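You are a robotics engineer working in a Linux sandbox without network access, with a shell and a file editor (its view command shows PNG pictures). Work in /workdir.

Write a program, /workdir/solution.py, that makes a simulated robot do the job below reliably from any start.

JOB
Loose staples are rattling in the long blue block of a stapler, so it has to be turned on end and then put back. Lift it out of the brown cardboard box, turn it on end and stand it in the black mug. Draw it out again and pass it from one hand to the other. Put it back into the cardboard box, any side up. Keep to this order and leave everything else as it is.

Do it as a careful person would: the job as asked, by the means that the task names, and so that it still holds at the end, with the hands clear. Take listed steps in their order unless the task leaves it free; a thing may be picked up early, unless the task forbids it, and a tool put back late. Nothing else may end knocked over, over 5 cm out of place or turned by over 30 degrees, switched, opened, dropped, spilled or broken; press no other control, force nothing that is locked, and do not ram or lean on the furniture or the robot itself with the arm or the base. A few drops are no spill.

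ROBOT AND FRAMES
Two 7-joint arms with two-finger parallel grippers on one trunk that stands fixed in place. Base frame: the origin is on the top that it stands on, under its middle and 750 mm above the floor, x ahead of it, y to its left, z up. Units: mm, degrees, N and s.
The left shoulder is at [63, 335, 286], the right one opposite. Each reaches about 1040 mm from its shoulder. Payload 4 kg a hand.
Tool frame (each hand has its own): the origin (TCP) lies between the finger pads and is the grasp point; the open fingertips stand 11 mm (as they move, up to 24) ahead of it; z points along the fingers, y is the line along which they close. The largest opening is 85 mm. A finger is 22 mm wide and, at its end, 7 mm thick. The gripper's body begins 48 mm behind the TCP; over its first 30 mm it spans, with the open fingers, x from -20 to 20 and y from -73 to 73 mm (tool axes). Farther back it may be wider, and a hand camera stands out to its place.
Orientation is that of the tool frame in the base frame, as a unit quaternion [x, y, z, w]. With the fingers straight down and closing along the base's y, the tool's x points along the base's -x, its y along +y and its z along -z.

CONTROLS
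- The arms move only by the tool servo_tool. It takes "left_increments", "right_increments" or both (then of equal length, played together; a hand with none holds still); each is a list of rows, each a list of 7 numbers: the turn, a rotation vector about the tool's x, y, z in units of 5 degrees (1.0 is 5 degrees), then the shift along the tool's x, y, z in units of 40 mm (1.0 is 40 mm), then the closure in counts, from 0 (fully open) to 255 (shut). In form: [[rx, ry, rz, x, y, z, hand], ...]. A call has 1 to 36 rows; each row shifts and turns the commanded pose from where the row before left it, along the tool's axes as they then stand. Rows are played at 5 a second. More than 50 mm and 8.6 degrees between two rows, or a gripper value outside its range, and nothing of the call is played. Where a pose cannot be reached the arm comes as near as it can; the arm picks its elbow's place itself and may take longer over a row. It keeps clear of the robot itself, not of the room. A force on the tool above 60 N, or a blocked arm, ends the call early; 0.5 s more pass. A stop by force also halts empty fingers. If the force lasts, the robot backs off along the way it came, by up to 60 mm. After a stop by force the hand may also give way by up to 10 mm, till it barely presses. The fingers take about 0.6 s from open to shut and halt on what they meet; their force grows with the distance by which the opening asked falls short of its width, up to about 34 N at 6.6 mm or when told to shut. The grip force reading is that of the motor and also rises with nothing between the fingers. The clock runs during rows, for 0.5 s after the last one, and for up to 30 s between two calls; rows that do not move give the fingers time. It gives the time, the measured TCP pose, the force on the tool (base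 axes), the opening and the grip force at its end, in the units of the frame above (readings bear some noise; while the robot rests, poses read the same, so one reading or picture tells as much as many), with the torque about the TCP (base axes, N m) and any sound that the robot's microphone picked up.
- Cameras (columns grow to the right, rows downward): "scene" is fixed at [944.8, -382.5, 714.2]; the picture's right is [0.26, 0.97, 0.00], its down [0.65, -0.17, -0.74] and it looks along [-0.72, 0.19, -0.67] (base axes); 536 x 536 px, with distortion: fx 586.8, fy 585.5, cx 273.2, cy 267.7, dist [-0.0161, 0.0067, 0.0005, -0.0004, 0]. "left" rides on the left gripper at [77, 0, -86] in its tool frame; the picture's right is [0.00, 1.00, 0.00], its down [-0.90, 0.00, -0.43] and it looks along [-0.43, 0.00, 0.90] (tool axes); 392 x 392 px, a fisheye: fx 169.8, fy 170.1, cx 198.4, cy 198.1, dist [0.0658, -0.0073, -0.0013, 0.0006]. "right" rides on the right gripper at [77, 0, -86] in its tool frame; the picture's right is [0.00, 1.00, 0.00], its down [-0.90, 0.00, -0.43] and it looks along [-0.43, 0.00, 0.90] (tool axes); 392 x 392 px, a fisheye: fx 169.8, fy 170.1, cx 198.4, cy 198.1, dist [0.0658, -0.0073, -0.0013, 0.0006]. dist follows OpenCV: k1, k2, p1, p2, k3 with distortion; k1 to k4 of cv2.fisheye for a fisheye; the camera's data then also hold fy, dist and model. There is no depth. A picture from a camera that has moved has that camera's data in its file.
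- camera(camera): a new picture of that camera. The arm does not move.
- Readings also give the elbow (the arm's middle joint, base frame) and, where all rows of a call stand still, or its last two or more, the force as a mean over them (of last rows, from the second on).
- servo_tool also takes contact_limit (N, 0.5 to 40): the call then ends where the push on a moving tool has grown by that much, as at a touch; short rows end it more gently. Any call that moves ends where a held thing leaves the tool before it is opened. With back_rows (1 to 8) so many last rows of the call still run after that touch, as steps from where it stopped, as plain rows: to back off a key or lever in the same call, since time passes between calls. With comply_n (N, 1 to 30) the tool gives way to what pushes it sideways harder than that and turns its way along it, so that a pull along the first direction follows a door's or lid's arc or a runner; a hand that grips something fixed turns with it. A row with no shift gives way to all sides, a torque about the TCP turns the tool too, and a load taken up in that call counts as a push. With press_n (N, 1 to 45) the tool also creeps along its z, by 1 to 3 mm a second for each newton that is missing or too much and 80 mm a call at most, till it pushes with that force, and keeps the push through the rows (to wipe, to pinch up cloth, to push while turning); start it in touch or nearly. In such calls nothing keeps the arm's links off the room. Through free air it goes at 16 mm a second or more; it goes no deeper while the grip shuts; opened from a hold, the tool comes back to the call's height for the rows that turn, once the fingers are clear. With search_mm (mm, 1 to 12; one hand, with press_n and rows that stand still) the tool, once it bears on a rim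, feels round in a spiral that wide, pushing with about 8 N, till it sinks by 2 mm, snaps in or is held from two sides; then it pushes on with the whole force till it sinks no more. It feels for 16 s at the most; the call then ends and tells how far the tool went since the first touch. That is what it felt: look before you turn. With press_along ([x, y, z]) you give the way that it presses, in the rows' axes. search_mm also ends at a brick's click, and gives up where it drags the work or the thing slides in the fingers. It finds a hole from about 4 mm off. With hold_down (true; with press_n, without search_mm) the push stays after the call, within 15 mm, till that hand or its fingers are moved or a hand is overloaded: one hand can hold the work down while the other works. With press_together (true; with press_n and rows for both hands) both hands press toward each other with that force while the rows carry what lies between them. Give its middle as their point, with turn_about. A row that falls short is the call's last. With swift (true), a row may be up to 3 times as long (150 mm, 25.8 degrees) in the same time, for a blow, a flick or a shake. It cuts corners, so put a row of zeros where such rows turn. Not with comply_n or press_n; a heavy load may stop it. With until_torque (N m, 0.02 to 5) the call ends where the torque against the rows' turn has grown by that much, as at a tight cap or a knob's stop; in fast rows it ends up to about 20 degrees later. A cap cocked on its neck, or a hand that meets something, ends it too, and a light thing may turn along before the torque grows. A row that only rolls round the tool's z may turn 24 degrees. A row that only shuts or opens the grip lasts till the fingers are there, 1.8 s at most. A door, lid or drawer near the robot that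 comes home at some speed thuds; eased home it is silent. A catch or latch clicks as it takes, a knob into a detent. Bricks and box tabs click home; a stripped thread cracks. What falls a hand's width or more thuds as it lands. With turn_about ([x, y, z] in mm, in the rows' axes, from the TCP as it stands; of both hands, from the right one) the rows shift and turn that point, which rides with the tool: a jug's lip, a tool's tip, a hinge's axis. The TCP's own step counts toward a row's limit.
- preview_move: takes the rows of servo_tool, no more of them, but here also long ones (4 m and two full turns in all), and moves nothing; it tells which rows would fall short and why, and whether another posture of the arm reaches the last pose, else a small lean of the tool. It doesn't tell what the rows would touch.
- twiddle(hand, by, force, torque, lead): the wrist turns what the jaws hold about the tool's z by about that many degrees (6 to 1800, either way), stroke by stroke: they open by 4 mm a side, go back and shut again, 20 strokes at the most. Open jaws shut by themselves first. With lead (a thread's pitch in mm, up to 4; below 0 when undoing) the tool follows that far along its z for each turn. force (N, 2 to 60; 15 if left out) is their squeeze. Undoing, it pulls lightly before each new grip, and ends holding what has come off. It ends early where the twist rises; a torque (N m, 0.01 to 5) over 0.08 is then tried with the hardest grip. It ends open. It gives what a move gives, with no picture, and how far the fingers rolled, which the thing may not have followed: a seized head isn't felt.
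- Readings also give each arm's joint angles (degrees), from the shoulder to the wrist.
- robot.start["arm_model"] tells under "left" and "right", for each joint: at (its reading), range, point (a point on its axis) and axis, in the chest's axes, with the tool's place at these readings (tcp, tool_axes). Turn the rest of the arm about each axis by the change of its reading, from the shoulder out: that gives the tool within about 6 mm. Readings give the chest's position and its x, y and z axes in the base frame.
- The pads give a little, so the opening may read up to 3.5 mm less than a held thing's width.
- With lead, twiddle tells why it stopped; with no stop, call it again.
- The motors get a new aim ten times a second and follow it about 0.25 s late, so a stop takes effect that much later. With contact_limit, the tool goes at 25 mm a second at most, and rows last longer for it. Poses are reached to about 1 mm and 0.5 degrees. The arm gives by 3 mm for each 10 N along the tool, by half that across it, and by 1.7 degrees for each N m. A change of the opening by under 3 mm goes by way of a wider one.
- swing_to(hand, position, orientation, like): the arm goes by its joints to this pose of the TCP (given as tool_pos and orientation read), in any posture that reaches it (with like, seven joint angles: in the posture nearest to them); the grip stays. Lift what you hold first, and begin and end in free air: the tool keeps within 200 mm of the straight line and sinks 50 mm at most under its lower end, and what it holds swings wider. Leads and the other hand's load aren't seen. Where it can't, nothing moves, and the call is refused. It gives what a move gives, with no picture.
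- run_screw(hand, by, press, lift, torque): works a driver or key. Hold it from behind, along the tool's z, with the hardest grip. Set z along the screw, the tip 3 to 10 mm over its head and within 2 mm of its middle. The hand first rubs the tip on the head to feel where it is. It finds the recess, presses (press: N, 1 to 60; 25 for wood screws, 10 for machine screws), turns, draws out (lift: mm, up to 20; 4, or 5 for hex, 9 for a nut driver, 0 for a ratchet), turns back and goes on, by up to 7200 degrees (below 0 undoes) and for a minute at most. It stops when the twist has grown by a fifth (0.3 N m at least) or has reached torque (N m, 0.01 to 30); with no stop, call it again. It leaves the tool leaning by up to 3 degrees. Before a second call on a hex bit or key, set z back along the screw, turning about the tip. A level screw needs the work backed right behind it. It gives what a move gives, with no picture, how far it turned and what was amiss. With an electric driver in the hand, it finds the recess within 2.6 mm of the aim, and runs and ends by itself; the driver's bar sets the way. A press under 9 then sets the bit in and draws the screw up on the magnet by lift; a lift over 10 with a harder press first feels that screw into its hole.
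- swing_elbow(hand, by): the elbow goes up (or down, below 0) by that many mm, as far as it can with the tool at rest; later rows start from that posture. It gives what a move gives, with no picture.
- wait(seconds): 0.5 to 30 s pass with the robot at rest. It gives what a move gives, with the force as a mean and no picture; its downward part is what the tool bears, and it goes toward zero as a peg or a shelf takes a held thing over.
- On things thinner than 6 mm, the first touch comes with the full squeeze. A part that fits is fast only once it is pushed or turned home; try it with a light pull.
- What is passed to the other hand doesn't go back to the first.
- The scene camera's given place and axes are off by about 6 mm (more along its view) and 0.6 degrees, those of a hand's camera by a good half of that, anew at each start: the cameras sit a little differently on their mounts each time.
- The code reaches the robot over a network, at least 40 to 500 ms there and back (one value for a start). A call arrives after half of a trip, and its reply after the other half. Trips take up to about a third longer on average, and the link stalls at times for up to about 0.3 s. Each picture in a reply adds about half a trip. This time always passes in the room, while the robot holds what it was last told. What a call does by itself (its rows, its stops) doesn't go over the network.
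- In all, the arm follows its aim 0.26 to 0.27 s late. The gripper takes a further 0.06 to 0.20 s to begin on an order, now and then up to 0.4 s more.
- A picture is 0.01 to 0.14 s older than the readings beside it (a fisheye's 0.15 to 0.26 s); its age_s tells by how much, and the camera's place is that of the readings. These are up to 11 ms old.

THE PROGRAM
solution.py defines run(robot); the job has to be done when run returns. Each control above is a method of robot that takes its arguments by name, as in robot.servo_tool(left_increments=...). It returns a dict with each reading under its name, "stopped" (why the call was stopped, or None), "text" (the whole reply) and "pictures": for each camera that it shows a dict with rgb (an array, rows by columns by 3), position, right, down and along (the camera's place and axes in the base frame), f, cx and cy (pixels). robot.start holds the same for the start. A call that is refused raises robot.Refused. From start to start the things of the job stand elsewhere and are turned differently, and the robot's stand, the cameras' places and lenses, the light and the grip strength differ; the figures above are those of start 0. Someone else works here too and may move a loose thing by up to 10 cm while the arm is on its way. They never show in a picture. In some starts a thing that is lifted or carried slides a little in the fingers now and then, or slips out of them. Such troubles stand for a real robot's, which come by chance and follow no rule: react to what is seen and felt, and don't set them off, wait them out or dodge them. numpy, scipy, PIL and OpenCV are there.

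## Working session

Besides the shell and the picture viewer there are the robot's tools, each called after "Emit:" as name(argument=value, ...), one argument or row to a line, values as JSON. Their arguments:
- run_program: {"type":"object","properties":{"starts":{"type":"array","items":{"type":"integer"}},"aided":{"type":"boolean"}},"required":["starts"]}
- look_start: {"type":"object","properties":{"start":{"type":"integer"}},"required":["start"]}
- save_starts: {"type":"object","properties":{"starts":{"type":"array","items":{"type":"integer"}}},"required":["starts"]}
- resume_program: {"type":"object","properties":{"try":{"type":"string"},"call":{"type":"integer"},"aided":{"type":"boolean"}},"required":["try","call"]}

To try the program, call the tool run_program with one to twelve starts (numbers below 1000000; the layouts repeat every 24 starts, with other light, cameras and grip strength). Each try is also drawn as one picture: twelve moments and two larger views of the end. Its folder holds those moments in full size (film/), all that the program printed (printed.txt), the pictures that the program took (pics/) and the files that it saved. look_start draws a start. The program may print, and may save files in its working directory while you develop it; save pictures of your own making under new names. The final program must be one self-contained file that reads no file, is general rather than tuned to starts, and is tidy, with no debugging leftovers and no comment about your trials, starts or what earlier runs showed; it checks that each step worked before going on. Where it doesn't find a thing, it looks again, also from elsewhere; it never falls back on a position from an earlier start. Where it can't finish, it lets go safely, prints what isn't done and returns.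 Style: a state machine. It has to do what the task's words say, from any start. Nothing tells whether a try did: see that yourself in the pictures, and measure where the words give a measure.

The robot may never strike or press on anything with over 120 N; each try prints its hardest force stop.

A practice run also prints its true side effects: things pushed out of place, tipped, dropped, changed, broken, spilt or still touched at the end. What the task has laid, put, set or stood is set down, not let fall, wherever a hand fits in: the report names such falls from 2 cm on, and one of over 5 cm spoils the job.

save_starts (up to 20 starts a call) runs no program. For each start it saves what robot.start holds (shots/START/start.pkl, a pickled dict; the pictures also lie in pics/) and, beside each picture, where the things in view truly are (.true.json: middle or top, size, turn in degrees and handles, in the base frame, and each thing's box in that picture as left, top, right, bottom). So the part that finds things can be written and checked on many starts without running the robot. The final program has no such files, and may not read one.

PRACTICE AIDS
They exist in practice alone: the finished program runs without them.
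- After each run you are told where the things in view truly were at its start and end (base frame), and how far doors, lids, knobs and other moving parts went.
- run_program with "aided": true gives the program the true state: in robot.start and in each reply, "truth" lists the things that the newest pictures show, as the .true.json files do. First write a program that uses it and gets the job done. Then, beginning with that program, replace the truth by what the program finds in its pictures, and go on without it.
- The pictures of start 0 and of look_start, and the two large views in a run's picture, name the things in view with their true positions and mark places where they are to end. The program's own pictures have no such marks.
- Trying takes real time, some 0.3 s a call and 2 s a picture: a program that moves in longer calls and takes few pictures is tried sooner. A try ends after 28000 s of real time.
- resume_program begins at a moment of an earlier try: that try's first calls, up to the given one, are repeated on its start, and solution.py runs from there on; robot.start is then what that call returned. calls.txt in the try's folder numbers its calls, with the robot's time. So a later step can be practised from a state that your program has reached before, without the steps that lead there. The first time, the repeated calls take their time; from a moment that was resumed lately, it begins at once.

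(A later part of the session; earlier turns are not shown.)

```bash
cd /workdir && cat src/f_fit.py src/c_arm.py
```

```text
class Guess(typing.NamedTuple):
    """Where a shape may be, and by how much it may be shifted and turned (along frame, else its own axes)."""
    shape: Shape
    pose: Pose
    doubt: tuple
    frame: Pose = None

    def varied(self, amounts):
        frame = self.frame or self.pose
        return frame.nudged(amounts * self.doubt) @ frame.inverse @ self.pose


def in_sight(points, eye, vessels):
    """Which points no wall hides. A vessel is its height and a test for points over its floor."""
    clear = np.ones(len(points), bool)
    for height, is_over in vessels:
        climb = np.clip((height + 4 - points[:, 2:]) / np.maximum(eye[2] - points[:, 2:], 1), 0, 1)
        inside = is_over(points + np.linspace(0, 1, 4)[:, None, None] * climb * (eye - points))
        clear &= inside.all(0) | ~inside.any(0)
    return clear


def trace(view, camera, shape, pose, reach, vessels):
    """The visible outline: its points, their pixels and normals, the offsets and weights of edges."""
    points, along = silhouette(pose(shape.corners), camera.p)
    pixels = view.project(points, camera)
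    normals = unit(view.project(points + 0.1 * along, camera) - pixels)[:, ::-1] * [1, -1]
    offsets, weights = view.edges(shape.colour, pixels, normals, reach)
    seen = view.shows(pixels) & in_sight(points, camera.p, vessels)
    return points[seen], pixels[seen], normals[seen], offsets[seen], weights[seen]


def support(views, shape, pose, vessels=()):
    """The share of the outline that the pictures bear out."""
    offsets, weights = np.hstack([trace(view, view.pose, shape, pose, 4, vessels)[3:] for view in views])
    borne = np.minimum(2 * weights, 1) / (1 + (offsets / 1.6) ** 4)
    return float(borne.sum() / max(len(borne), 15 * len(views)))


def blue_explained(view, stapler):
    """The share of the blue patches under the cover's outline that lies within it."""
    outline = view.project(silhouette(stapler(COVER.corners), view.pose.p)[0])
    within = cv2.dilate(cv2.fillPoly(np.zeros_like(view.open), [np.int32(outline.round())], 1), None) > 0
    patches = cv2.connectedComponents(view.open * (view.maps["blue"] > 0.6))[1]
    touched = np.isin(patches, np.setdiff1d(patches[within], 0))
    return ((touched & within).sum() + 10) / (touched.sum() + 20)


def fit(views, guess, vessels=(), mount_doubt=np.zeros(6), reaches=(14, 9, 6, 4, 3)):
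    """Lay the outlines onto the pictures' edges; gives the pose, and the camera's shift on its mount."""
    amounts = np.zeros(12)

    def unpack(amounts):
        return guess.varied(amounts[:6]), Pose().nudged(amounts[6:] * mount_doubt)

    def misses(amounts):
        pose, shift = unpack(amounts)
        return np.concatenate([((view.project(pose(own), view.pose @ shift) - edge) * normals).sum(1)
                               for view, own, edge, normals, _ in matches])

    free = np.nonzero(np.r_[guess.doubt, mount_doubt])[0]
    for reach in reaches:
        (pose, shift), matches = unpack(amounts), []
        for view in views:
            points, pixels, normals, offsets, weights = trace(
                view, view.pose @ shift, guess.shape, pose, reach, vessels)
            edge = pixels + normals * offsets[:, None]
            matches.append((view, pose.inverse(points), edge, normals, weights))
        weights = np.concatenate([match[-1] for match in matches])
        miss = misses(amounts)
        slopes = np.transpose([misses(amounts + 0.01 * step) - miss for step in np.eye(len(amounts))[free]])
        slopes, change = slopes / 0.01, np.zeros(len(free))
        for _ in range(6):
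            trust = weights / (1 + ((miss + slopes @ change) / (0.3 * reach)) ** 2) ** 2 / (0.5 * reach) ** 2
            change = -np.linalg.solve(slopes.T @ (slopes * trust[:, None]) + np.eye(len(free)),
                                      slopes.T @ (trust * miss) + amounts[free])
        amounts[free] += change
    return unpack(amounts)


def likely_places(view, shape, count):
    """Where the picture, laid out at the height of the shape's top, has the most edges along its outline."""
    cell, border, height = 3.0, 45, shape.corners[:, 2].max()
    ground = np.dstack(np.meshgrid(np.arange(100, 920, cell), np.arange(-700, 700, cell), [height]))
    pixels = view.project(ground)
    seen = view.shows(pixels) & (unit(view.pose.p - ground)[..., 2] > 0.45)
    colour = view.sample(view.maps[shape.colour], pixels)
    inside = np.pad(np.where(seen, cv2.dilate(colour, np.ones((3, 3))), -9), border, constant_values=-9)
    outside = np.pad(np.where(seen, cv2.blur(colour, (3, 3)), 9), border, constant_values=9)
    points, along = silhouette(shape.corners * [1, 1, 0], Z * 2000, 2.0)
    points, along = (part[np.linspace(0, len(part) - 1, 32).astype(int)] for part in (points, along))
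    outward = np.cross(along, Z) * np.sign(np.cross(along, Z)[0] @ points[0])

    def shifted(layer, by):
        column, row = np.round(by[:2] / cell).astype(int) + border
        return layer[row:row + seen.shape[0], column:column + seen.shape[1]]

    best, headings = np.zeros(seen.shape, np.float32), np.zeros(seen.shape)
    for heading in [0] if shape is RIM else range(0, 180, 6):
        R = turn(Z, heading)
        score = sum(np.clip(shifted(inside, R @ (p - 3 * n)) - shifted(outside, R @ (p + 7 * n)), 0.1, 0.5)
                    for p, n in zip(points, outward)) / len(points)
        headings[score > best] = heading
        best = np.maximum(best, score)
    best = cv2.GaussianBlur(best, (0, 0), 0.7)
    peaks = (best == cv2.dilate(best, np.ones((15, 15)))) & (best > 0.2)
    return [Pose(ground[peaks][i] * [1, 1, 0], turn(Z, headings[peaks][i]))
            for i in np.argsort(-best[peaks])[:count]]


def blue_bars(views, point, count):
    """Poses (x along them) of the bars near a point, as long as the cover, that look bluest in all views."""
    cell, spread = 6.0, 36
    corner = point * [1, 1, 0] - np.array([spread, spread, 0]) * cell
    cells = np.moveaxis(np.indices((2 * spread, 2 * spread, 30)), 0, -1)
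    votes = 0
    for view in views:
        pixels = view.project(corner + cell * cells).reshape(2 * spread, -1, 2)
        blue = view.sample(cv2.blur(view.maps["blue"], (5, 5)), pixels)
        votes += np.where(view.shows(pixels), np.maximum(blue, 0), 0.4).reshape(cells.shape[:3])
    votes = np.pad((votes / len(views)) ** 2, 12)
    middles = np.transpose(np.unravel_index(np.argsort(-votes, axis=None)[:2500], votes.shape))
    axes = np.array([turn(Z, 137.5 * i) @ turn(Y, -math.degrees(math.asin(i / 300))) for i in range(300)])
    steps = np.round(np.linspace(-63, 63, 11)[:, None, None] / cell * axes[:, :, 0]).astype(int)
    scores = np.mean([votes[tuple((middles[:, None] + step).T)] for step in steps], axis=0)
    bars = []
    while len(bars) < count and scores.max() > 0.2:
        axis, middle = np.unravel_index(scores.argmax(), scores.shape)
        bars.append(Pose(corner + cell * (middles[middle] - 12), axes[axis]))
        scores[:, np.linalg.norm(middles - middles[middle], axis=1) < 70 / cell] = 0
    return bars


def brownness(view, box):
    """The share of the box's opening that shows brown."""
    pixels = view.project(box(cuboid(*np.linspace(-0.85 * BOX_HALF, 0.85 * BOX_HALF, 9).T, [BOX_HEIGHT])))
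    brown = view.sample(view.maps["brown"], pixels[None])[0][view.shows(pixels)] > 0.4
    return brown.sum() / max(len(brown), 20)


def likeness(views, shape, pose):
    """How well (0 to 1) the pictures show the mug's rim, or the box with its brown inside, in this pose."""
    brown = max(brownness(view, pose) for view in views) if shape is BOX else 1
    return support(views, shape, pose) * min(1, brown / 0.45)


def locate(views, shape, near):
    """The best likeness of the box or the mug at or around a pose, and where that is."""
    def rated(start):
        flipped = start @ Pose(R=turn(Z, 180))
        pose = fit(views, Guess(shape, start if start.gap(near)[1] < 90 else flipped, ON_TABLE))[0]
        return likeness(views, shape, pose), pose

    found = [rated(near)]
    if found[0][0] < 0.75:
        found += [rated(place) for view in views for place in likely_places(view, shape, 4)
                  if place.gap(near)[0] < 150]
    return max(found, key=lambda rating: rating[0])


# ------------------------------------------------------------------ the robot

class Arm:
    """The arm as a ball shoulder, an elbow and a ball wrist; tells how well a path suits it."""

    SWIVELS = np.arange(-40.0, 41.0, 10.0)

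    def __init__(self, model, chest):
        points = np.array(model["point"] + [model["tcp"]], float)
        axes = np.array(model["axis"], float)
        for i, reading in enumerate(model["at"]):
            undo = turn(axes[i], -reading)
            points[i + 1:] = (points[i + 1:] - points[i]) @ undo.T + points[i]
            axes[i + 1:] = axes[i + 1:] @ undo.T
        self.signs = np.sign(axes.sum(axis=1))
        self.low, self.high = np.array(model["range"], float).T
        self.shoulder = chest([points[0, 0], points[0, 1], points[1, 2]])
        self.upper, self.fore, self.hand = np.diff(points[[1, 3, 5, 7], 2])

    def joints(self, path, now):
        """Joint angles [swivel, pose, joint] along a path, carried on from the angles now."""
        tool = np.array([pose.R for pose in path])
        reach = np.array([pose.p for pose in path]) - self.hand * tool[:, :, 2] - self.shoulder
        length = np.linalg.norm(reach, axis=1, keepdims=True)
        along = reach / length
        side = unit(np.cross(Z, along))
        lift = np.arccos(np.clip((self.upper ** 2 + length ** 2 - self.fore ** 2)
                                 / (2 * self.upper * length), -1, 1))
        swivel = np.radians(self.SWIVELS)[:, None, None]
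        out = np.cos(swivel) * np.cross(along, side) + np.sin(swivel) * side
        upper = np.cos(lift) * along + np.sin(lift) * out
        fore = unit(reach - self.upper * upper)
        hinge = np.cross(out, along)
        wrist = np.stack([np.cross(hinge, fore), hinge, fore], -2) @ (tool * [-1, -1, 1])
        angles = np.zeros(upper.shape[:2] + (7,))
        angles[..., 0] = np.arctan2(upper[..., 1], upper[..., 0])
        angles[..., 1] = np.arccos(upper[..., 2])
        angles[..., 2] = np.arctan2(hinge[..., 2], -np.cross(hinge, upper)[..., 2])
        angles[..., 3] = np.arccos(np.clip((upper * fore).sum(-1), -1, 1))
        angles[..., 4] = np.arctan2(wrist[..., 1, 2], wrist[..., 0, 2])
        angles[..., 5] = np.arccos(np.clip(wrist[..., 2, 2], -1, 1))
        angles[..., 6] = np.arctan2(wrist[..., 2, 1], -wrist[..., 2, 0])
        angles = np.degrees(angles) * self.signs
        if now[5] < 0:
            angles = angles * [1, 1, 1, 1, 1, -1, 1] + [0, 0, 0, 0, 180, 0, 180]
        first = np.broadcast_to(now, (len(angles), 1, 7))
        return np.unwrap(np.concatenate([first, angles], 1), axis=1, period=360)[:, 1:]

    def ease(self, path, now):
        """The least room (degrees) that the joints keep on a path, and their angles at its end."""
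        angles = self.joints(path, now)
        room = np.minimum(angles - self.low, self.high - angles)[..., [1, 3, 4, 5, 6]].min(-1)
        # A straight wrist, and less so an upright upper arm, lets the arm flip into another posture.
        room = np.minimum(room, (np.abs(angles[..., [5, 1]]) + [0, 10]).min(-1))
        room -= 0.4 * np.abs(self.SWIVELS)[:, None]
        best = room.argmax(0)
        return room.max(0).min(), angles[best[-1], -1]
```

```bash
cd /workdir && cat src/d_hand.py
```

```text
class Trouble(Exception):
    """A step did not work out; the job decides how to go on."""


class OutOfReach(Trouble):
    """No pose that would serve suits the arm."""


class Link:
    """The robot, with its newest readings."""

    def __init__(self, robot):
        self.robot, self.readings = robot, dict(robot.start)

    def call(self, control, **arguments):
        try:
            reply = getattr(self.robot, control)(**arguments)
        except self.robot.Refused as refusal:
            raise Trouble(f"{control} was refused: {refusal}") from None
        self.readings.update(reply)
        return reply


def choose(options, rate, good, least, what):
    """The first option that rates as good, else the best, if that will do."""
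    best, best_rating = None, least
    for option in options:
        rating = rate(option)
        if rating >= good:
            return option
        if rating > best_rating:
            best, best_rating = option, rating
    if best is None:
        raise OutOfReach(f"there is no way to {what}")
    return best


class Hand:
    """One arm with its gripper and camera. load: the stapler's pose in the tool frame, if held."""

    FULL_OPENING, EMPTY, SHUT = 85.0, 3.0, 255

    def __init__(self, link, side):
        self.link, self.side = link, side
        start = link.robot.start
        chest = Pose(start["chest position"], np.transpose(start["chest axes"]))
        self.arm = Arm(start["arm_model"][side], chest)
        self.camera = Camera(link, side)
        self.closure, self.load, self.release_width = 0, None, self.FULL_OPENING
        self.home = self.above(self.arm.shoulder * [1, 1.1, 0] + X * 440, 320)

    def read(self, name):
        return np.array(self.link.readings[f"{self.side}_{name}"], float)

    @property
    def pose(self):
        return Pose(self.read("tool_pos"), Rotation.from_quat(self.read("orientation")).as_matrix())

    def above(self, point, height, twist=0):
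        """Fingers down over a point, the wrist twisted by so much from the middle of its range."""
        out = point - self.arm.shoulder
        heading = math.degrees(math.atan2(out[1], out[0])) + 180 + twist
        return Pose([point[0], point[1], height], turn(Z, heading) @ DOWN)

    def lowest(self, pose):
        points = block_points(hand_blocks(self.FULL_OPENING))
        if self.load is not None:
            points = np.vstack([points, self.load(STAPLER)])
        return pose(points)[:, 2].min()

    def view(self, past_load=False):
        """A picture from this hand; past_load leaves out what the held stapler hides."""
        parts = [cuboid(*block) for block in hand_blocks(self.read("opening"))[:WRIST_BLOCK]]
        if past_load and self.load is not None:
            parts.append(self.load(STAPLER * [1, 1.15, 1]))
        return self.camera.view([self.pose(part) for part in parts])

    def route(self, *goals):
        """The path through the goals that suits the joints best, and the room it leaves them."""
        pose, angles, least, whole = self.pose, self.read("joint angles"), np.inf, []
        for goal in goals:
            paths = [glide(pose, goal, winding) for winding in (0, 1, -1)]
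            rated = [(*self.arm.ease(path, angles), path) for path in paths]
            room, angles, path = max(rated, key=lambda r: min(r[0], 25) - 0.2 * len(r[2]))
            pose, least, whole = goal, min(least, room), whole + path
        return least, whole

    def ease(self, *goals):
        """The room that the joints keep on the way through the goals, clear over the table."""
        return self.route(*self.overpass(goals[0]), *goals)[0]

    def headroom(self, pose):
        """How far (mm) hand and load would be over the height at which they clear all on the table."""
        return self.lowest(pose) - (CRUISE_EMPTY if self.load is None else CRUISE_LOADED)

    def raised(self, pose):
        return pose.shifted(Z * max(0, -self.headroom(pose)))

    def overpass(self, goal):
        """Two poses over start and goal, between which hand and load clear all on the table."""
        ends = [self.raised(self.pose), self.raised(goal)]
        dip = max(0, -min(self.headroom(pose) for pose in glide(*ends)[::2]))
        return [pose.shifted(Z * dip) for pose in ends]

    def play(self, rows, **guards):
        """Play rows; returns why the robot stopped them early, or None."""
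        stopped = self.link.call("servo_tool", **{f"{self.side}_increments": rows}, **guards)["stopped"]
        self.check_load("left the tool" in (stopped or ""))
        return stopped

    def check_load(self, lost=False):
        if self.load is not None and (lost or self.read("opening") < self.EMPTY):
            self.load = None
            raise Trouble(f"the stapler slipped out of the {self.side} hand")

    def follow(self, path, **guards):
        for first in range(0, len(path), 36):
            part = [self.pose] + path[first:first + 36]
            steps = np.array([a.offset_to(b) for a, b in zip(part, part[1:])])
            rows = np.c_[steps[:, 3:] / 5, steps[:, :3] / 40, np.full(len(steps), self.closure)]
            stopped = self.play(rows.tolist(), **guards)
            if stopped:
                return stopped
        return None

    def move(self, *goals):
        """Go through free air by way of these poses."""
        for _ in range(3):
            stopped = self.follow(self.route(*goals)[1] + [goals[-1]])
            if stopped:
                raise Trouble(stopped)
            distance, angle = self.pose.gap(goals[-1])
            if np.linalg.norm(self.read("force")) > 9:
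                raise Trouble(f"something is in the {self.side} hand's way")
            if distance < 3 and angle < 2:
                return
            goals = goals[-1:]
        raise Trouble(f"the {self.side} hand does not reach {goals[-1].p.round()}")

    def travel(self, goal):
        self.move(*self.overpass(goal), goal)

    def feel(self, goal, limit):
        """Go slowly to a pose, or until a touch; tells how far short of it the hand stopped."""
        start = self.pose
        count = max(1, math.ceil(start.gap(goal)[0] / 4))
        step = start.offset_to(goal)
        self.follow([start.nudged(step * (i + 1) / count) for i in range(count)], contact_limit=limit)
        return self.pose.gap(goal)[0]

    def unfold(self):
        """From free air, go home; where there is a way, with the elbow up and every joint mid-range."""
        angles = wrap(self.arm.joints([self.home], np.zeros(7))[len(Arm.SWIVELS) // 2, 0])
        with contextlib.suppress(Trouble):
            self.link.call("swing_to", hand=self.side, position=self.home.p.tolist(), like=angles.tolist(),
                           orientation=Rotation.from_matrix(self.home.R).as_quat().tolist())
        self.park()

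    def park(self):
        if self.pose.gap(self.home)[0] > 10:
            self.travel(self.home)

    def open(self, width=FULL_OPENING):
        self.load, self.release_width = None, width
        closure = round(3.0 * (self.FULL_OPENING - width))
        if closure != self.closure:
            self.closure = closure
            self.play([[0] * 6 + [closure]] * 4)

    def let_go(self):
        """Open as far as before the grip."""
        self.open(self.release_width)

    def shut(self):
        self.closure = self.SHUT
        self.play([[0] * 6 + [self.closure]] * 5)
        return float(self.read("opening"))
```

```bash
cd /workdir && sed -n 1,300p src/g_job.py
```

```text
# ------------------------------------------------------------------ finding things

LOOKOUTS = [(460, -170), (460, 170), (420, -420), (420, 420), (640, -250), (640, 250)]


def upended(mug, heading, end, tip, middle):
    """The stapler upright over the mug's axis, its hinge (end 1) or nose (end -1) down at height tip."""
    axes = turn(Z, heading) @ turn(Y, 90 * end)
    return Pose(mug.p * [1, 1, 0] + Z * (tip + STAPLER_HALF_LENGTH), axes) @ Pose(-Z * middle)


def lying(box, heading, roll, middle=28):
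    """The stapler in the middle of the box, on its base (roll 0) or on a side (roll 90, -90)."""
    height = BOX_FLOOR + (STAPLER_HALF_WIDTH if roll else middle)
    return box @ Pose(Z * height, turn(Z, heading) @ turn(X, roll)) @ Pose(-Z * middle)


class Scene:
    """Where the box, the mug and the stapler are, and how to find them."""

    def __init__(self, link):
        self.hands = [Hand(link, "left"), Hand(link, "right")]
        self.camera = Camera(link, "scene")
        self.box = self.mug = self.stapler = None
        self.vessels = [(BOX_HEIGHT, self.over_box), (MUG_HEIGHT, self.over_mug)]

    def holder(self):
        return next((hand for hand in self.hands if hand.load is not None), None)

    def nearest(self, point):
        return min(self.hands, key=lambda hand: np.linalg.norm(point - hand.arm.shoulder))

    def make_way(self, hand):
        for other in self.hands:
            if other is not hand:
                other.park()

    def over_box(self, points):
        return (np.abs(self.box.inverse(points)[..., :2]) < BOX_HALF).all(axis=-1)

    def over_mug(self, points):
        return np.linalg.norm((points - self.mug.p)[..., :2], axis=-1) < MUG_RADIUS

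    def in_mug(self, stapler):
        return abs(stapler.R[2, 0]) > 0.85 and self.over_mug(stapler(STAPLER_MIDDLE))

    def in_box(self, stapler):
        """Whether the stapler lies within the box, and not on its edge."""
        corners = stapler(BASE.corners * [0.95, 0.8, 1])
        return self.over_box(corners).all() and abs(stapler.R[2, 0]) < 0.2 and self.over_floor(stapler) < 10

    def over_floor(self, stapler):
        """How high the stapler is over the floor of the mug or the box, or over the table."""
        corners = stapler(STAPLER)
        return (corners[:, 2] - BOX_FLOOR * self.over_box(corners) - MUG_FLOOR * self.over_mug(corners)).min()

    def grounded(self, stapler):
        return stapler.shifted(-Z * self.over_floor(stapler))

    def room(self, hand_poses, opening):
        """The least gap (mm) of a hand to table, box and mug; little where it dips among other things."""
        between_fingers = ((-11, 11), (-opening / 2, opening / 2), (-45, 24))
        blocks = np.vstack([hand_blocks(opening), [between_fingers]])
        walls = np.vstack([self.box(BOX_WALLS), self.mug(MUG_WALL)])
        gaps = []
        for pose in hand_poses:
            lows = pose(block_points(blocks))[:, 2].reshape(len(blocks), -1).min(axis=1)
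            over_clutter = lows - CLUTTER_HEIGHT + 10
            gaps += [block_distance(blocks, pose.inverse(walls)), lows.min() + 2,
                     over_clutter[WRIST_BLOCK], max(3, over_clutter[PALM_BLOCK:-1].min())]
        return min(gaps)

    def look(self, hand, point, height, stances):
        """A picture of a point from the first stance (twist of the wrist, step aside) that suits the arm."""
        self.make_way(hand)
        poses = [hand.raised(hand.above(point, height, twist) @ Pose(Y * aside)) for twist, aside in stances]
        hand.travel(choose(poses, hand.ease, 18, 3, f"look at {np.round(point[:2])}"))
        return hand.view(past_load=True)

    def inspect(self, hand, point):
        """Three close pictures of a place from different sides."""
        return [self.look(hand, point, height, [(side * twist, -side * aside)
                                                for aside in (120, 60, 0) for twist in (60, 30, 0)])
                for side, height in ((-1, 240), (0, 200), (1, 200))]

    def tour(self):
        """Pictures from the scene camera, then from over one part of the table after another."""
        yield self.camera.view()
        for place in LOOKOUTS:
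            point = np.r_[place, 0]
            with contextlib.suppress(OutOfReach):
                yield self.look(self.holder() or self.nearest(point), point, 300,
                                [(twist, 0) for twist in (0, 45, -45, 90, -90)])

    def sightings(self, shape, last_seen):
        """Where the box or the mug may be: where it was last seen, then wherever it shows from afar."""
        if last_seen:
            yield last_seen
        for view in self.tour():
            fits = [fit([view], Guess(shape, place, FROM_AFAR))[0] for place in likely_places(view, shape, 6)]
            rated = sorted(((likeness([view], shape, pose), pose) for pose in fits), key=lambda r: -r[0])
            yield from (Pose(pose.p * [1, 1, 0], pose.R) for share, pose in rated[:2] if share > LIKE)

    def find(self, hand, shape, name, last_seen):
        """The box or the mug, made sure of from three sides, and those pictures."""
        refuted = []
        for place in self.sightings(shape, last_seen):
            if all(place.gap(other)[0] > 30 for other in refuted):
                with contextlib.suppress(OutOfReach):
                    looker = hand or self.nearest(place.p)
                    views = self.inspect(looker, place.p)
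                    share, pose = locate(views, shape, place)
                    if looker.camera.mount is None:
                        share, pose = looker.camera.calibrate(views, Guess(shape, pose, ON_TABLE))
                    if share > LIKE:
                        return pose, views
                    refuted.append(place)
        raise Trouble(f"the {name} is not to be seen")

    def find_box(self, hand):
        self.box, views = self.find(hand, BOX, "box", self.box)
        return views

    def find_mug(self, hand=None):
        self.mug = self.find(hand, RIM, "mug", self.mug)[0]

    def track(self, view, shape, pose, name):
        """The box or the mug in one picture from close by, where it was or nearly so."""
        share, found = locate([view], shape, pose)
        if share < LIKE - 0.1 or found.gap(pose)[0] > 20:
            raise Trouble(f"the {name} is not where it was")
        return found

    def match(self, views, guess):
        """Fit the cover to the pictures; gives how well (0 to 1) they agree, and the stapler's pose."""
        pose = fit(views, guess, self.vessels)[0]
        explained = np.mean([blue_explained(view, pose) for view in views])
        return support(views, COVER, pose, self.vessels) * explained, pose

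    def resting_poses(self, views, bar):
        """Fits of the stapler to a blue bar, any way round and up; where nearly flat, also quite flat."""
        for heading, roll in itertools.product((0, 180), range(0, 360, 45)):
            frame = bar @ Pose(R=turn(Z, heading) @ turn(X, roll))
            share, pose = self.match(views, Guess(COVER, frame @ COVER_AXIS.inverse, ALONG_A_BAR, frame))
            yield share - 0.05, pose
            up = max((pose.R[:, 2], pose.R[:, 1], -pose.R[:, 1]), key=lambda axis: axis[2])
            if angle_between(up, Z) < 22:
                flat = self.grounded(Pose(bar.p, turn_onto(up, Z)) @ pose.shifted(-bar.p))
                yield self.match(views, Guess(COVER, flat, LYING_FLAT, Pose(bar.p)))

    def spot_stapler(self, views, point):
        """The stapler at rest near a point, whichever way up, if the pictures show it."""
        def rating(share, pose):
            afloat = max(0, abs(self.over_floor(pose)) - 3)
            return share + 0.4 * support(views, BASE, pose, self.vessels) - 0.01 * afloat

        for bar in blue_bars(views, point, 3):
            fits = [(share, pose) for share, pose in self.resting_poses(views, bar) if share > 0.5]
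            if fits:
                return max(fits, key=lambda found: rating(*found))[1]
        return None

    def stapler_places(self):
        """Where to look for the stapler: where it was, in the box, in the mug, wherever blue shows."""
        if self.stapler:
            yield self.stapler.p
        yield self.box.p
        yield self.mug.p
        for view in self.tour():
            yield from (place.p for place in likely_places(view, COVER, 1))

    def find_stapler(self, hand, box_views):
        """Find the stapler in the pictures of the box, or else look for it."""
        found = self.spot_stapler(box_views, self.box.p)
        if found and self.over_box(found(STAPLER_MIDDLE)):
            self.stapler = found
            return
        self.stapler, searched = found or self.stapler, []
        for point in self.stapler_places():
            if all(np.linalg.norm((point - other)[:2]) > 70 for other in searched):
                searched.append(point)
                with contextlib.suppress(OutOfReach):
                    found = self.spot_stapler(self.inspect(hand, point), point)
                    if found:
                        self.stapler = found
                        return
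        raise Trouble("the stapler is not to be seen")

    def track_stapler(self, hand):
        """Make sure that the stapler rests where it did, or nearly so; tells how far off it was."""
        doubt = LYING_FLAT if abs(self.stapler.R[2, 0]) < 0.05 else PROPPED_UP
        guess = Guess(COVER, self.stapler, doubt, Pose(self.stapler(STAPLER_MIDDLE)))
        share, found = self.match([hand.view()], guess)
        if share < 0.6:
            raise Trouble("the stapler is not where it was")
        off, self.stapler = self.stapler.gap(found)[0], found
        return off

    def track_load(self, hand):
        """Measure how the stapler sits in the fingers, which it may have slid or pivoted in."""
        view, tool = hand.view(), hand.pose
        down = tool.R.T @ -Z * [1, 0, 1]

        def rated(slide, pivot):
            pose = tool @ Pose(R=turn(Y, pivot)) @ hand.load.shifted(down * slide)
            share, pose = self.match([view], Guess(COVER, pose, IN_THE_FINGERS, tool))
            return share - 0.001 * (slide + abs(pivot)), pose

        share, found = rated(0, 0)
        if share < 0.9:
            share, found = max((rated(slide, pivot) for slide in (0, 12, 24, 36)
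                                for pivot in (0, 15, -15, 35, -35, 60, -60)), key=lambda r: r[0])
        if share < 0.55:
            raise Trouble(f"the stapler is not to be seen in the {hand.side} hand")
        hand.load, self.stapler = tool.inverse @ found, found
        return view


# ------------------------------------------------------------------ the job

class State(enum.Enum):
    SURVEY = "find the things"
    PICK_UP = "take up the stapler"
    STAND_IN_MUG = "stand the stapler on end in the mug"
    PASS_OVER = "draw it out and pass it to the other hand"
    PUT_BACK = "put it back into the box"
    CHECK = "make sure that it lies in the box"
    RECOVER = "get clear and look again"
    DONE = "done"


class Job:
    MOST_VISITS = 9
    STANDOFF = 65.0
    GRIPS = {State.STAND_IN_MUG: TURNING_GRIPS + ENDWISE_GRIPS + SIDE_GRIPS,
             State.PASS_OVER: GIVING_GRIPS + ENDWISE_GRIPS + SIDE_GRIPS,
             State.PUT_BACK: MIDDLE_GRIPS + TURNING_GRIPS + SIDE_GRIPS + ENDWISE_GRIPS}

    def __init__(self, robot):
        self.scene = Scene(Link(robot))
        self.giver = self.taker = None
        self.to_do = [State.STAND_IN_MUG, State.PASS_OVER, State.PUT_BACK, State.CHECK]

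    @property
    def worker(self):
        return self.giver if State.PASS_OVER in self.to_do else self.taker

    def run(self):
        steps = {State.SURVEY: self.survey, State.PICK_UP: self.pick_up,
                 State.STAND_IN_MUG: self.stand_in_mug, State.PASS_OVER: self.pass_over,
                 State.PUT_BACK: self.put_back, State.CHECK: self.check, State.RECOVER: self.recover}
        state, visits = State.SURVEY, collections.Counter()
        while state is not State.DONE:
            visits[state] += 1
            if visits[state] > self.MOST_VISITS:
                return self.give_up()
            try:
                state = steps[state]()
            except Trouble as trouble:
                print(f"Could not {state.value}: {trouble}.")
                state = State.RECOVER
        print("Done: the stapler stood in the mug, changed hands and is back in the box.")

    # The states

    def survey(self):
        scene = self.scene
        for hand in scene.hands:
            hand.unfold()
        for hand in scene.hands:
            box_views = scene.find_box(hand)
        scene.find_mug()
        giver = scene.nearest(scene.mug.p)
        scene.find_stapler(giver, box_views)
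        self.giver, self.taker = giver, next(hand for hand in scene.hands if hand is not giver)
        return State.PICK_UP

    def pick_up(self):
        scene, hand = self.scene, self.worker
        scene.make_way(hand)
        grip = self.choose_grip(hand)
        hand.open(grip.opening)
        standoff = self.approach(scene.stapler @ grip.tool)[0]
        (hand.move if hand.pose.gap(standoff)[0] < 60 else hand.travel)(standoff)
        if scene.track_stapler(hand) > 5:
            hand.move(self.approach(scene.stapler @ grip.tool)[0])
            if scene.track_stapler(hand) > 5 or self.rate_grip(hand, grip) <= 0:
                raise Trouble("the stapler has been moved")
        self.take_hold(hand, grip)
        if grip in SHALLOW_GRIPS:
            self.draw_off_wall(hand)
            return State.PICK_UP
        self.lift(hand, grip)
        return self.to_do[0]

    def stand_in_mug(self):
        with self.or_set_aside(self.giver):
            self.lower_into_mug(self.giver)
```

```bash
cd /workdir && sed -n 300,570p src/g_job.py
```

```text
            self.lower_into_mug(self.giver)
        self.scene.track_stapler(self.giver)
        if not self.scene.in_mug(self.scene.stapler):
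            raise Trouble("the stapler does not stand in the mug")
        self.to_do.remove(State.STAND_IN_MUG)
        return State.PICK_UP

    def pass_over(self):
        scene, giver, taker = self.scene, self.giver, self.taker

        def rate(offer):
            giving, taking = offer @ giver.load.inverse, offer @ grip.tool
            return min(giver.ease(giving), taker.ease(taking @ Pose(-Z * 150), taking),
                       4 * scene.room([giving, taking], grip.opening))

        with self.or_set_aside(giver):
            grip = choose(MIDDLE_GRIPS, self.gap_between_hands, 9, 4, "fit in both hands")
            offer = choose(self.offers(grip), rate, 18, 3, "meet the other hand")
        giver.travel(offer @ giver.load.inverse)
        scene.track_load(giver)
        taker.open(grip.opening)
        taker.travel(scene.stapler @ grip.tool @ Pose(-Z * 150))
        try:
            for _ in range(2):
                giver.check_load()
                if self.gap_between_hands(grip) < 3:
                    raise Trouble("the stapler has slid too far")
                taker.move(self.approach(scene.stapler @ grip.tool)[0])
                before = scene.stapler @ grip.tool
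                scene.track_load(giver)
                if before.gap(scene.stapler @ grip.tool)[0] < 4:
                    break
            self.take_hold(taker, grip)
        except Trouble:
            taker.open(grip.opening)
            taker.move(taker.pose @ Pose(-Z * 80))
            raise
        giver.let_go()
        taker.check_load()
        self.to_do.remove(State.PASS_OVER)
        giver.move(giver.pose @ Pose(-Z * 90))
        giver.park()
        taker.check_load()
        scene.track_load(taker)
        return State.PUT_BACK

    def put_back(self):
        with self.or_set_aside(self.taker):
            self.lay_in_box(self.taker)
        self.to_do.remove(State.PUT_BACK)
        return State.CHECK

    def check(self):
        scene, hand = self.scene, self.taker
        scene.find_stapler(hand, scene.find_box(hand))
        if not scene.in_box(scene.stapler):
            print("The stapler does not lie in the box; taking it up again.")
            self.to_do.insert(0, State.PUT_BACK)
            return State.PICK_UP
        self.to_do.remove(State.CHECK)
        hand.park()
        return State.DONE

    def recover(self):
        scene, hand = self.scene, self.worker
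        self.get_clear()
        if hand is None:
            return State.SURVEY
        if self.to_do in ([], [State.CHECK]):
            return State.CHECK if self.to_do else State.DONE
        if hand.load is not None:
            (scene.find_mug if self.to_do[0] is State.STAND_IN_MUG else scene.find_box)(hand)
            scene.track_load(hand)
            return self.to_do[0]
        if hand is self.giver:
            scene.find_mug(hand)
        scene.find_stapler(hand, scene.find_box(hand))
        return State.PICK_UP

    # Taking the stapler

    def approach(self, tool):
        """Poses on the fingers' way in to a grip."""
        return [tool @ Pose(-Z * back) for back in np.linspace(self.STANDOFF, 0, 4)]

    def rate_grip(self, hand, grip):
        way = self.approach(self.scene.stapler @ grip.tool)
        room = self.scene.room(way, grip.opening)
        return min(room, hand.ease(way[0], way[-1]) / 4) if room > 0 else room

    def choose_grip(self, hand):
        grips = self.GRIPS[self.to_do[0]] + SHALLOW_GRIPS
        return choose(grips, lambda grip: self.rate_grip(hand, grip), 3, 0.5, "grip the stapler")

    def take_hold(self, hand, grip):
        """From the standoff, reach in and close the fingers on the stapler."""
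        if hand.feel(self.scene.stapler @ grip.tool, 4) > 5:
            raise Trouble("the fingers met something on their way in")
        width = hand.shut()
        if not grip.widths[0] < width < grip.widths[1]:
            hand.open(grip.opening)
            raise Trouble(f"the fingers closed to {width:.0f} mm")
        load = hand.pose.inverse @ self.scene.stapler
        between = turn_onto(load.R @ grip.tool.R[:, 1], Y)
        hand.load = Pose(R=between) @ load
        hand.load.p[1] -= hand.load(grip.tool.p)[1]

    def draw_off_wall(self, hand):
        """Shift the stapler, held by its very top, to the middle of the box, where the fingers have room."""
        rest = min((lying(self.scene.box, heading, 0) for heading in (0, 180)),
                   key=lambda pose: pose.gap(self.scene.stapler)[1])
        hand.feel(hand.pose.shifted(Z * 6), 10)
        hand.feel(rest.shifted(Z * 6) @ hand.load.inverse, 10)
        self.set_down(hand, rest)

    def lift(self, hand, grip):
        """Lift the stapler clear; if it is caught, or slides far in the fingers, set it back."""
        scene, rest = self.scene, hand.pose @ hand.load

        def check_hold():
            scene.track_load(hand)
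            slide = grip.tool.gap(hand.load.inverse)[0]
            if slide > 15 and scene.room([rest @ hand.load.inverse], grip.opening) > 0:
                raise Trouble(f"the stapler slid by {slide:.0f} mm in the fingers")

        # Tipping the free end down as it lifts eases the twist on the pads.
        middle = rest(STAPLER_MIDDLE)
        tip = turn(np.cross(Z, middle - hand.pose.p), 0.45 * (abs(rest.R[2, 0]) < 0.5))
        try:
            if hand.feel(Pose(middle + Z * 38, tip) @ hand.pose.shifted(-middle), 10) > 5:
                raise Trouble("the stapler is caught on something")
            check_hold()
            hand.move(hand.raised(hand.pose))
            check_hold()
        except Trouble:
            if hand.load is not None:
                hand.feel(rest.shifted(Z * scene.over_floor(hand.pose @ hand.load)) @ hand.load.inverse, 10)
                self.set_down(hand, rest)
            raise

    def gap_between_hands(self, grip):
        """The least gap between the hands, in the stapler's frame, as one comes and the other leaves."""
        holding = self.giver.load.inverse
        pairs = ([(holding, pose) for pose in self.approach(grip.tool)]
                 + [(pose, grip.tool) for pose in self.approach(holding)])
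        blocks = hand_blocks(grip.opening + 5)
        points = block_points(blocks, 4)
        return min(block_distance(blocks, (a.inverse @ b)(points))
                   for pair in pairs for a, b in (pair, pair[::-1]))

    def offers(self, grip):
        """Poses of the stapler low over the box in which each hand comes from above and its own side."""
        giver, taker = self.giver, self.taker
        giving, taking = giver.load.inverse.R[:, 2], grip.tool.R[:, 2]
        across = unit(taker.arm.shoulder - giver.arm.shoulder)
        even = Rotation.align_vectors([-Z, across], unit([giving + taking, giving - taking]))[0].as_matrix()
        for swing in (0, 20, -20, 45, -45):
            for tip in (25, 12, 0, -15):
                axes = turn(Z, swing) @ turn(np.cross(Z, across), tip) @ even
                pose = Pose(self.scene.box.p, axes) @ Pose(-Z * 28)
                low = min(giver.lowest(pose @ giver.load.inverse), taker.lowest(pose @ grip.tool))
                yield pose.shifted(Z * (CLUTTER_HEIGHT + 5 - low))

    # Putting it down

    def set_down(self, hand, rest):
        """Lower the stapler until it bears in the given pose, let go and back away."""
        if not 2 < hand.feel(rest.shifted(-Z * 12) @ hand.load.inverse, 5) < 22:
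            raise Trouble("the stapler did not come to rest where it should")
        self.scene.stapler = self.scene.grounded(hand.pose @ hand.load)
        hand.let_go()
        hand.move(hand.pose @ Pose(-Z * self.STANDOFF))

    def lower_into_mug(self, hand):
        scene = self.scene
        end = 1 if hand.load.inverse.p[0] < 0 else -1

        def tool(heading, tip):
            middle = np.interp(tip, (MUG_FLOOR, MUG_HEIGHT), (26.5, 21 if end > 0 else 26.5))
            return upended(scene.mug, heading, end, tip, middle) @ hand.load.inverse

        def rate(heading):
            room = scene.room([tool(heading, MUG_FLOOR)], hand.release_width)
            ease = hand.ease(tool(heading, MUG_HEIGHT + 20), tool(heading, MUG_FLOOR))
            return min(ease, 30, 10 * room) - 0.02 * hand.pose.gap(tool(heading, MUG_HEIGHT))[1]

        heading = choose(range(0, 360, 15), rate, np.inf, 0, "stand the stapler in the mug")
        hand.travel(tool(heading, MUG_HEIGHT + 25))
        for _ in range(3):
            scene.mug = scene.track(scene.track_load(hand), RIM, scene.mug, "mug")
            distance, angle = hand.pose.gap(tool(heading, MUG_HEIGHT + 25))
            if distance < 4 and angle < 2.5:
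                break
            hand.move(tool(heading, MUG_HEIGHT + 25))
        hand.feel(tool(heading, MUG_HEIGHT + 5), 4)
        self.set_down(hand, tool(heading, MUG_FLOOR) @ hand.load)

    def lay_in_box(self, hand, rolls=(0, 90, -90)):
        scene = self.scene
        middle = (28 + 2 * hand.load.inverse.p[2]) / 3

        def tool(way, height):
            return lying(scene.box, *way, middle).shifted(Z * height) @ hand.load.inverse

        def rate(way):
            room = scene.room([tool(way, 0), tool(way, 25)], hand.release_width)
            return min(room, hand.ease(tool(way, 70), tool(way, 0)) / 2) if room > 0 else room

        ways = sorted(((heading, roll) for heading in (0, 180) for roll in rolls),
                      key=lambda way: hand.pose.gap(tool(way, 0))[1] + abs(way[1]))
        way = choose(ways, rate, 6, 1, "lay the stapler into the box")
        distance, angle = hand.pose.gap(tool(way, 85))
        (hand.move if distance < 60 and angle < 60 else hand.travel)(tool(way, 85))
        scene.track_load(hand)
        scene.box = scene.track(hand.view(past_load=True), BOX, scene.box, "box")
        hand.move(tool(way, 60))
        self.set_down(hand, lying(scene.box, *way, middle))

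    def set_aside(self, hand):
        """Put the stapler down where it is easiest to grip anew: upright in the box, or else in the mug."""
        with contextlib.suppress(OutOfReach):
            return self.lay_in_box(hand, rolls=(0,))
        with contextlib.suppress(OutOfReach):
            return self.lower_into_mug(hand)
        return self.lay_in_box(hand)

    @contextlib.contextmanager
    def or_set_aside(self, hand):
        """Where a step cannot be done with the present grip, put the stapler down for a new one."""
        try:
            yield
        except OutOfReach:
            self.set_aside(hand)
            raise

    def get_clear(self):
        """Raise the hands straight up, the empty ones first, and unfold an arm that is cramped."""
        hands = sorted(self.scene.hands, key=lambda hand: hand.load is not None)
        for hand in hands:
            with contextlib.suppress(Trouble):
                hand.check_load()
            if hand.load is None and hand.closure == Hand.SHUT and hand.read("opening") > Hand.EMPTY:
                hand.let_go()
            if hand.headroom(hand.pose) < -5:
                hand.feel(hand.raised(hand.pose), 15)
            if hand.load is None:
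                hand.open()
        for hand in hands:
            if hand.ease(hand.home) < 10:
                self.scene.make_way(hand)
                hand.follow(glide(hand.pose, hand.pose.shifted(Z * 100)))
                hand.unfold()

    def give_up(self):
        """Set down what is held, in the box if that can be done, and leave the hands clear."""
        hand = self.scene.holder()
        if hand:
            with contextlib.suppress(Trouble):
                self.scene.make_way(hand)
                self.set_aside(hand)
        if hand and hand.load is not None:
            with contextlib.suppress(Trouble):
                hand.feel(hand.pose.shifted(-Z * (hand.lowest(hand.pose) + 10)), 5)
                hand.let_go()
        with contextlib.suppress(Trouble):
            self.get_clear()
        print("Not done: " + "; ".join(state.value for state in self.to_do) + ".")


def run(robot):
    Job(robot).run()
```

```bash
cd /workdir && cat dev/spot.py; cat dev/exp_slips.py; cat dev/mk.sh; cat build.sh; ls dev runs | head -150
```

```text
exec(open('/workdir/dev/lib.py').read())
def groups(run):
    """triples of box views taken in recovery/check, with the true poses"""
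    L=[e for e in pickle.load(open(run+'/log.pkl','rb'))[1:] if e['cam']!='scene']; out=[]; i=0
    while i+2<len(L):
        g=L[i:i+3]
        if all(e['note']==g[0]['note'] and e['cam']==g[0]['cam'] for e in g) and g[0]['note'].startswith('recover') and g[0]['note'].endswith(('find_box','find_stapler')):
            T=sum((e['reply']['truth'] for e in g[::-1]),[]); S,B=true_stapler(T),true_box(T)
            M=true_mug(T+sum((e['reply']['truth'] for e in L[:i]),[]))
            if S is not None and B is not None and g[0]['state'][g[0]['cam']+'_opening']>80: out.append((g,S,B,M))
            i+=3
        else: i+=1
    return out
class R_: Refused=KeyError
def scene_for(B,M):
    r=R_(); r.start=shot(0); sc=Scene(Link(r)); sc.box=B; sc.mug=Pose(M); return sc
def views_of(g): return [mkview(e,Pose(e['calib'][0],e['calib'][1]),e['calib'][2]) for e in g]
if __name__=='__main__':
    ims=[]; n=0; errs=[]
    for run in sorted(sum((glob.glob('/workdir/runs/'+a) for a in sys.argv[1:]),[])):
        for g,S,B,M in groups(run):
            sc=scene_for(B,M); V=views_of(g); pt=B.p if g[0]['note'].endswith('find_box') else S.p
            if pt is B.p and not sc.over_box(S(STAPLER_MIDDLE)): continue
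            F=sc.spot_stapler(V,pt); n+=1
            e=(np.linalg.norm(F(STAPLER)-S(STAPLER),axis=1).max() if F else 999); errs.append(e)
            if e>9:
                print(run[-14:],g[0]['n'],'true up',S.R[2],'found',F and F.R[2],round(e),'share true',round(sc.match(V,Guess(COVER,S,(3,3,3,2,2,2)))[0],2),flush=True)
                ims+=[draw(v,[(COVER,S,(0,255,0)),(BASE,S,(0,255,0))]+([(COVER,F,(0,0,255)),(BASE,F,(0,0,255))] if F else []),784)[100:500,190:590] for v in V]
    print(n,np.sort(errs).round(0))
    if ims: tile(ims[:12],3,'/tmp/a.png')

# practice only: let the stapler slip several times, at chosen stages
def _kind(g): return ('shallow' if g.opening==52 else {37.2:'cover',48:'hinge',33:'head',12:'foot'}[g.widths[1]])+f'{g.tool.p[0]:+.0f}/{math.degrees(math.asin(abs(g.tool.R[0,2]))):.0f}'
def run(robot):
    rng=np.random.default_rng(int(sum(robot.start['pictures']['scene']['position'])*10)%100000+SEED)
    job=Job(robot); sc=job.scene; link=sc.camera.link; job.MOST_VISITS=12
    left=dict(COUNTS)
    def slip(h):
        w=float(h.read('opening')); c=int(round(3*(85-(w-rng.uniform(-.2,1.0)))))
        up=h.pose.R.T@Z*rng.uniform(0,.5); row=[0,0,0,*up]
        wob=[*(rng.normal(size=3)*.8),*(rng.normal(size=3)*.15)]
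        link.call('servo_tool',**{h.side+'_increments':[[0]*6+[c]]*int(rng.integers(2,6))+[list(np.add(row,wob))+[c],row+[c-25]]+[[0]*6+[c-25]]*4})
        link.call('servo_tool',**{h.side+'_increments':[[0]*6+[255]]*5})
        if h.read('opening')>3: link.call('servo_tool',**{h.side+'_increments':[[0]*6+[20]]*4+[[0,0,0,*(h.pose.R.T@Z),20]]*2+[[0]*6+[255]]*5})
        h.check_load(True)
    _lift=job.lift; _choose=job.choose_grip
    def choose_grip(h):
        g=_choose(h); S=sc.stapler
        print('SUM',job.to_do[0].name[:4],'at',sc.box.inverse(S(STAPLER_MIDDLE)).round().astype(int),'up',S.R[2].round(2),_kind(g),round(float(job.rate_grip(h,g)),1))
        return g
    def lift(h,g):
        k=job.to_do[0].name[:4]; home=job.to_do[0] is not State.STAND_IN_MUG or (g in TURNING_GRIPS)
        _lift(h,g)
        if left.get(k,0)>0 and home:
            left[k]-=1
            h.move(h.pose.shifted(-Z*rng.uniform(0,75 if not sc.over_mug(sc.stapler.p) else 30))); slip(h)
    job.lift=lift; job.choose_grip=choose_grip
    job.run()
#!/bin/bash
cd /workdir; (cat dev/$1.py; shift; for l in "$@"; do echo "$l"; done) > dev/inj.py; ./build.sh dev dev/inj.py
#!/bin/bash
cd /workdir
P="src/a_head.py src/b_geom.py src/b_shapes.py src/e_view.py src/f_fit.py src/c_arm.py src/d_hand.py src/g_job.py"
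if [ "$1" = final ]; then cat $P > solution.py; else cat $P dev/truth.py $2 dev/rec.py > solution.py; fi
python3 -c "import ast;ast.parse(open('solution.py').read())" && wc -l solution.py
dev:
base.py
brief.sh
c.png
cam.py
cover.py
crop.py
ed.py
ex1.py
ex2.py
ex3.py
exp_drop.py
exp_grip.py
exp_inject.py
exp_slips.py
grid.py
inj.py
l0.png
lib.py
mk.sh
mo.pkl
plan.py
proto.py
r0.png
rec.py
s0.png
s1.png
shape.pkl
shape.py
sheet.py
show.py
spot.py
summ.py
t.py
t1.py
t10.py
t11.py
t12.py
t13.py
t14.py
t15.py
t16.py
t17.py
t18.py
t19.py
t2.py
t20.py
t21.py
t3.py
t4.py
t5.py
t6.py
t7.py
t8.py
t9.py
truth.py
v1.py

runs:
003_start0
004_start0
005_start0
006_start0
007_start0
008_start0
009_start1
009_start10
009_start11
009_start12
009_start2
009_start3
009_start4
009_start5
009_start6
009_start7
009_start8
009_start9
010_start3
011_start3
012_start3
013_start3
014_start11
014_start12
014_start13
014_start14
014_start15
014_start16
014_start3
014_start5
014_start6
014_start8
015_start11
015_start12
015_start15
015_start17
015_start3
015_start8
016_start13
016_start14
016_start3
016_start5
017_start18
017_start19
017_start20
017_start21
017_start22
017_start23
017_start24
018_start18
018_start19
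018_start20
018_start22
018_start23
018_start24
019_start25
019_start26
019_start27
019_start28
019_start29
019_start30
019_start31
019_start32
019_start33
019_start34
019_start35
019_start36
020_start1
020_start2
020_start4
020_start6
020_start7
020_start9
021_start1
021_start2
021_start4
021_start6
021_start7
021_start9
022_start10
022_start2
022_start4
022_start5
022_start6
022_start9
023_start10
023_start2
023_start4
023_start5
023_start6
023_start9
```

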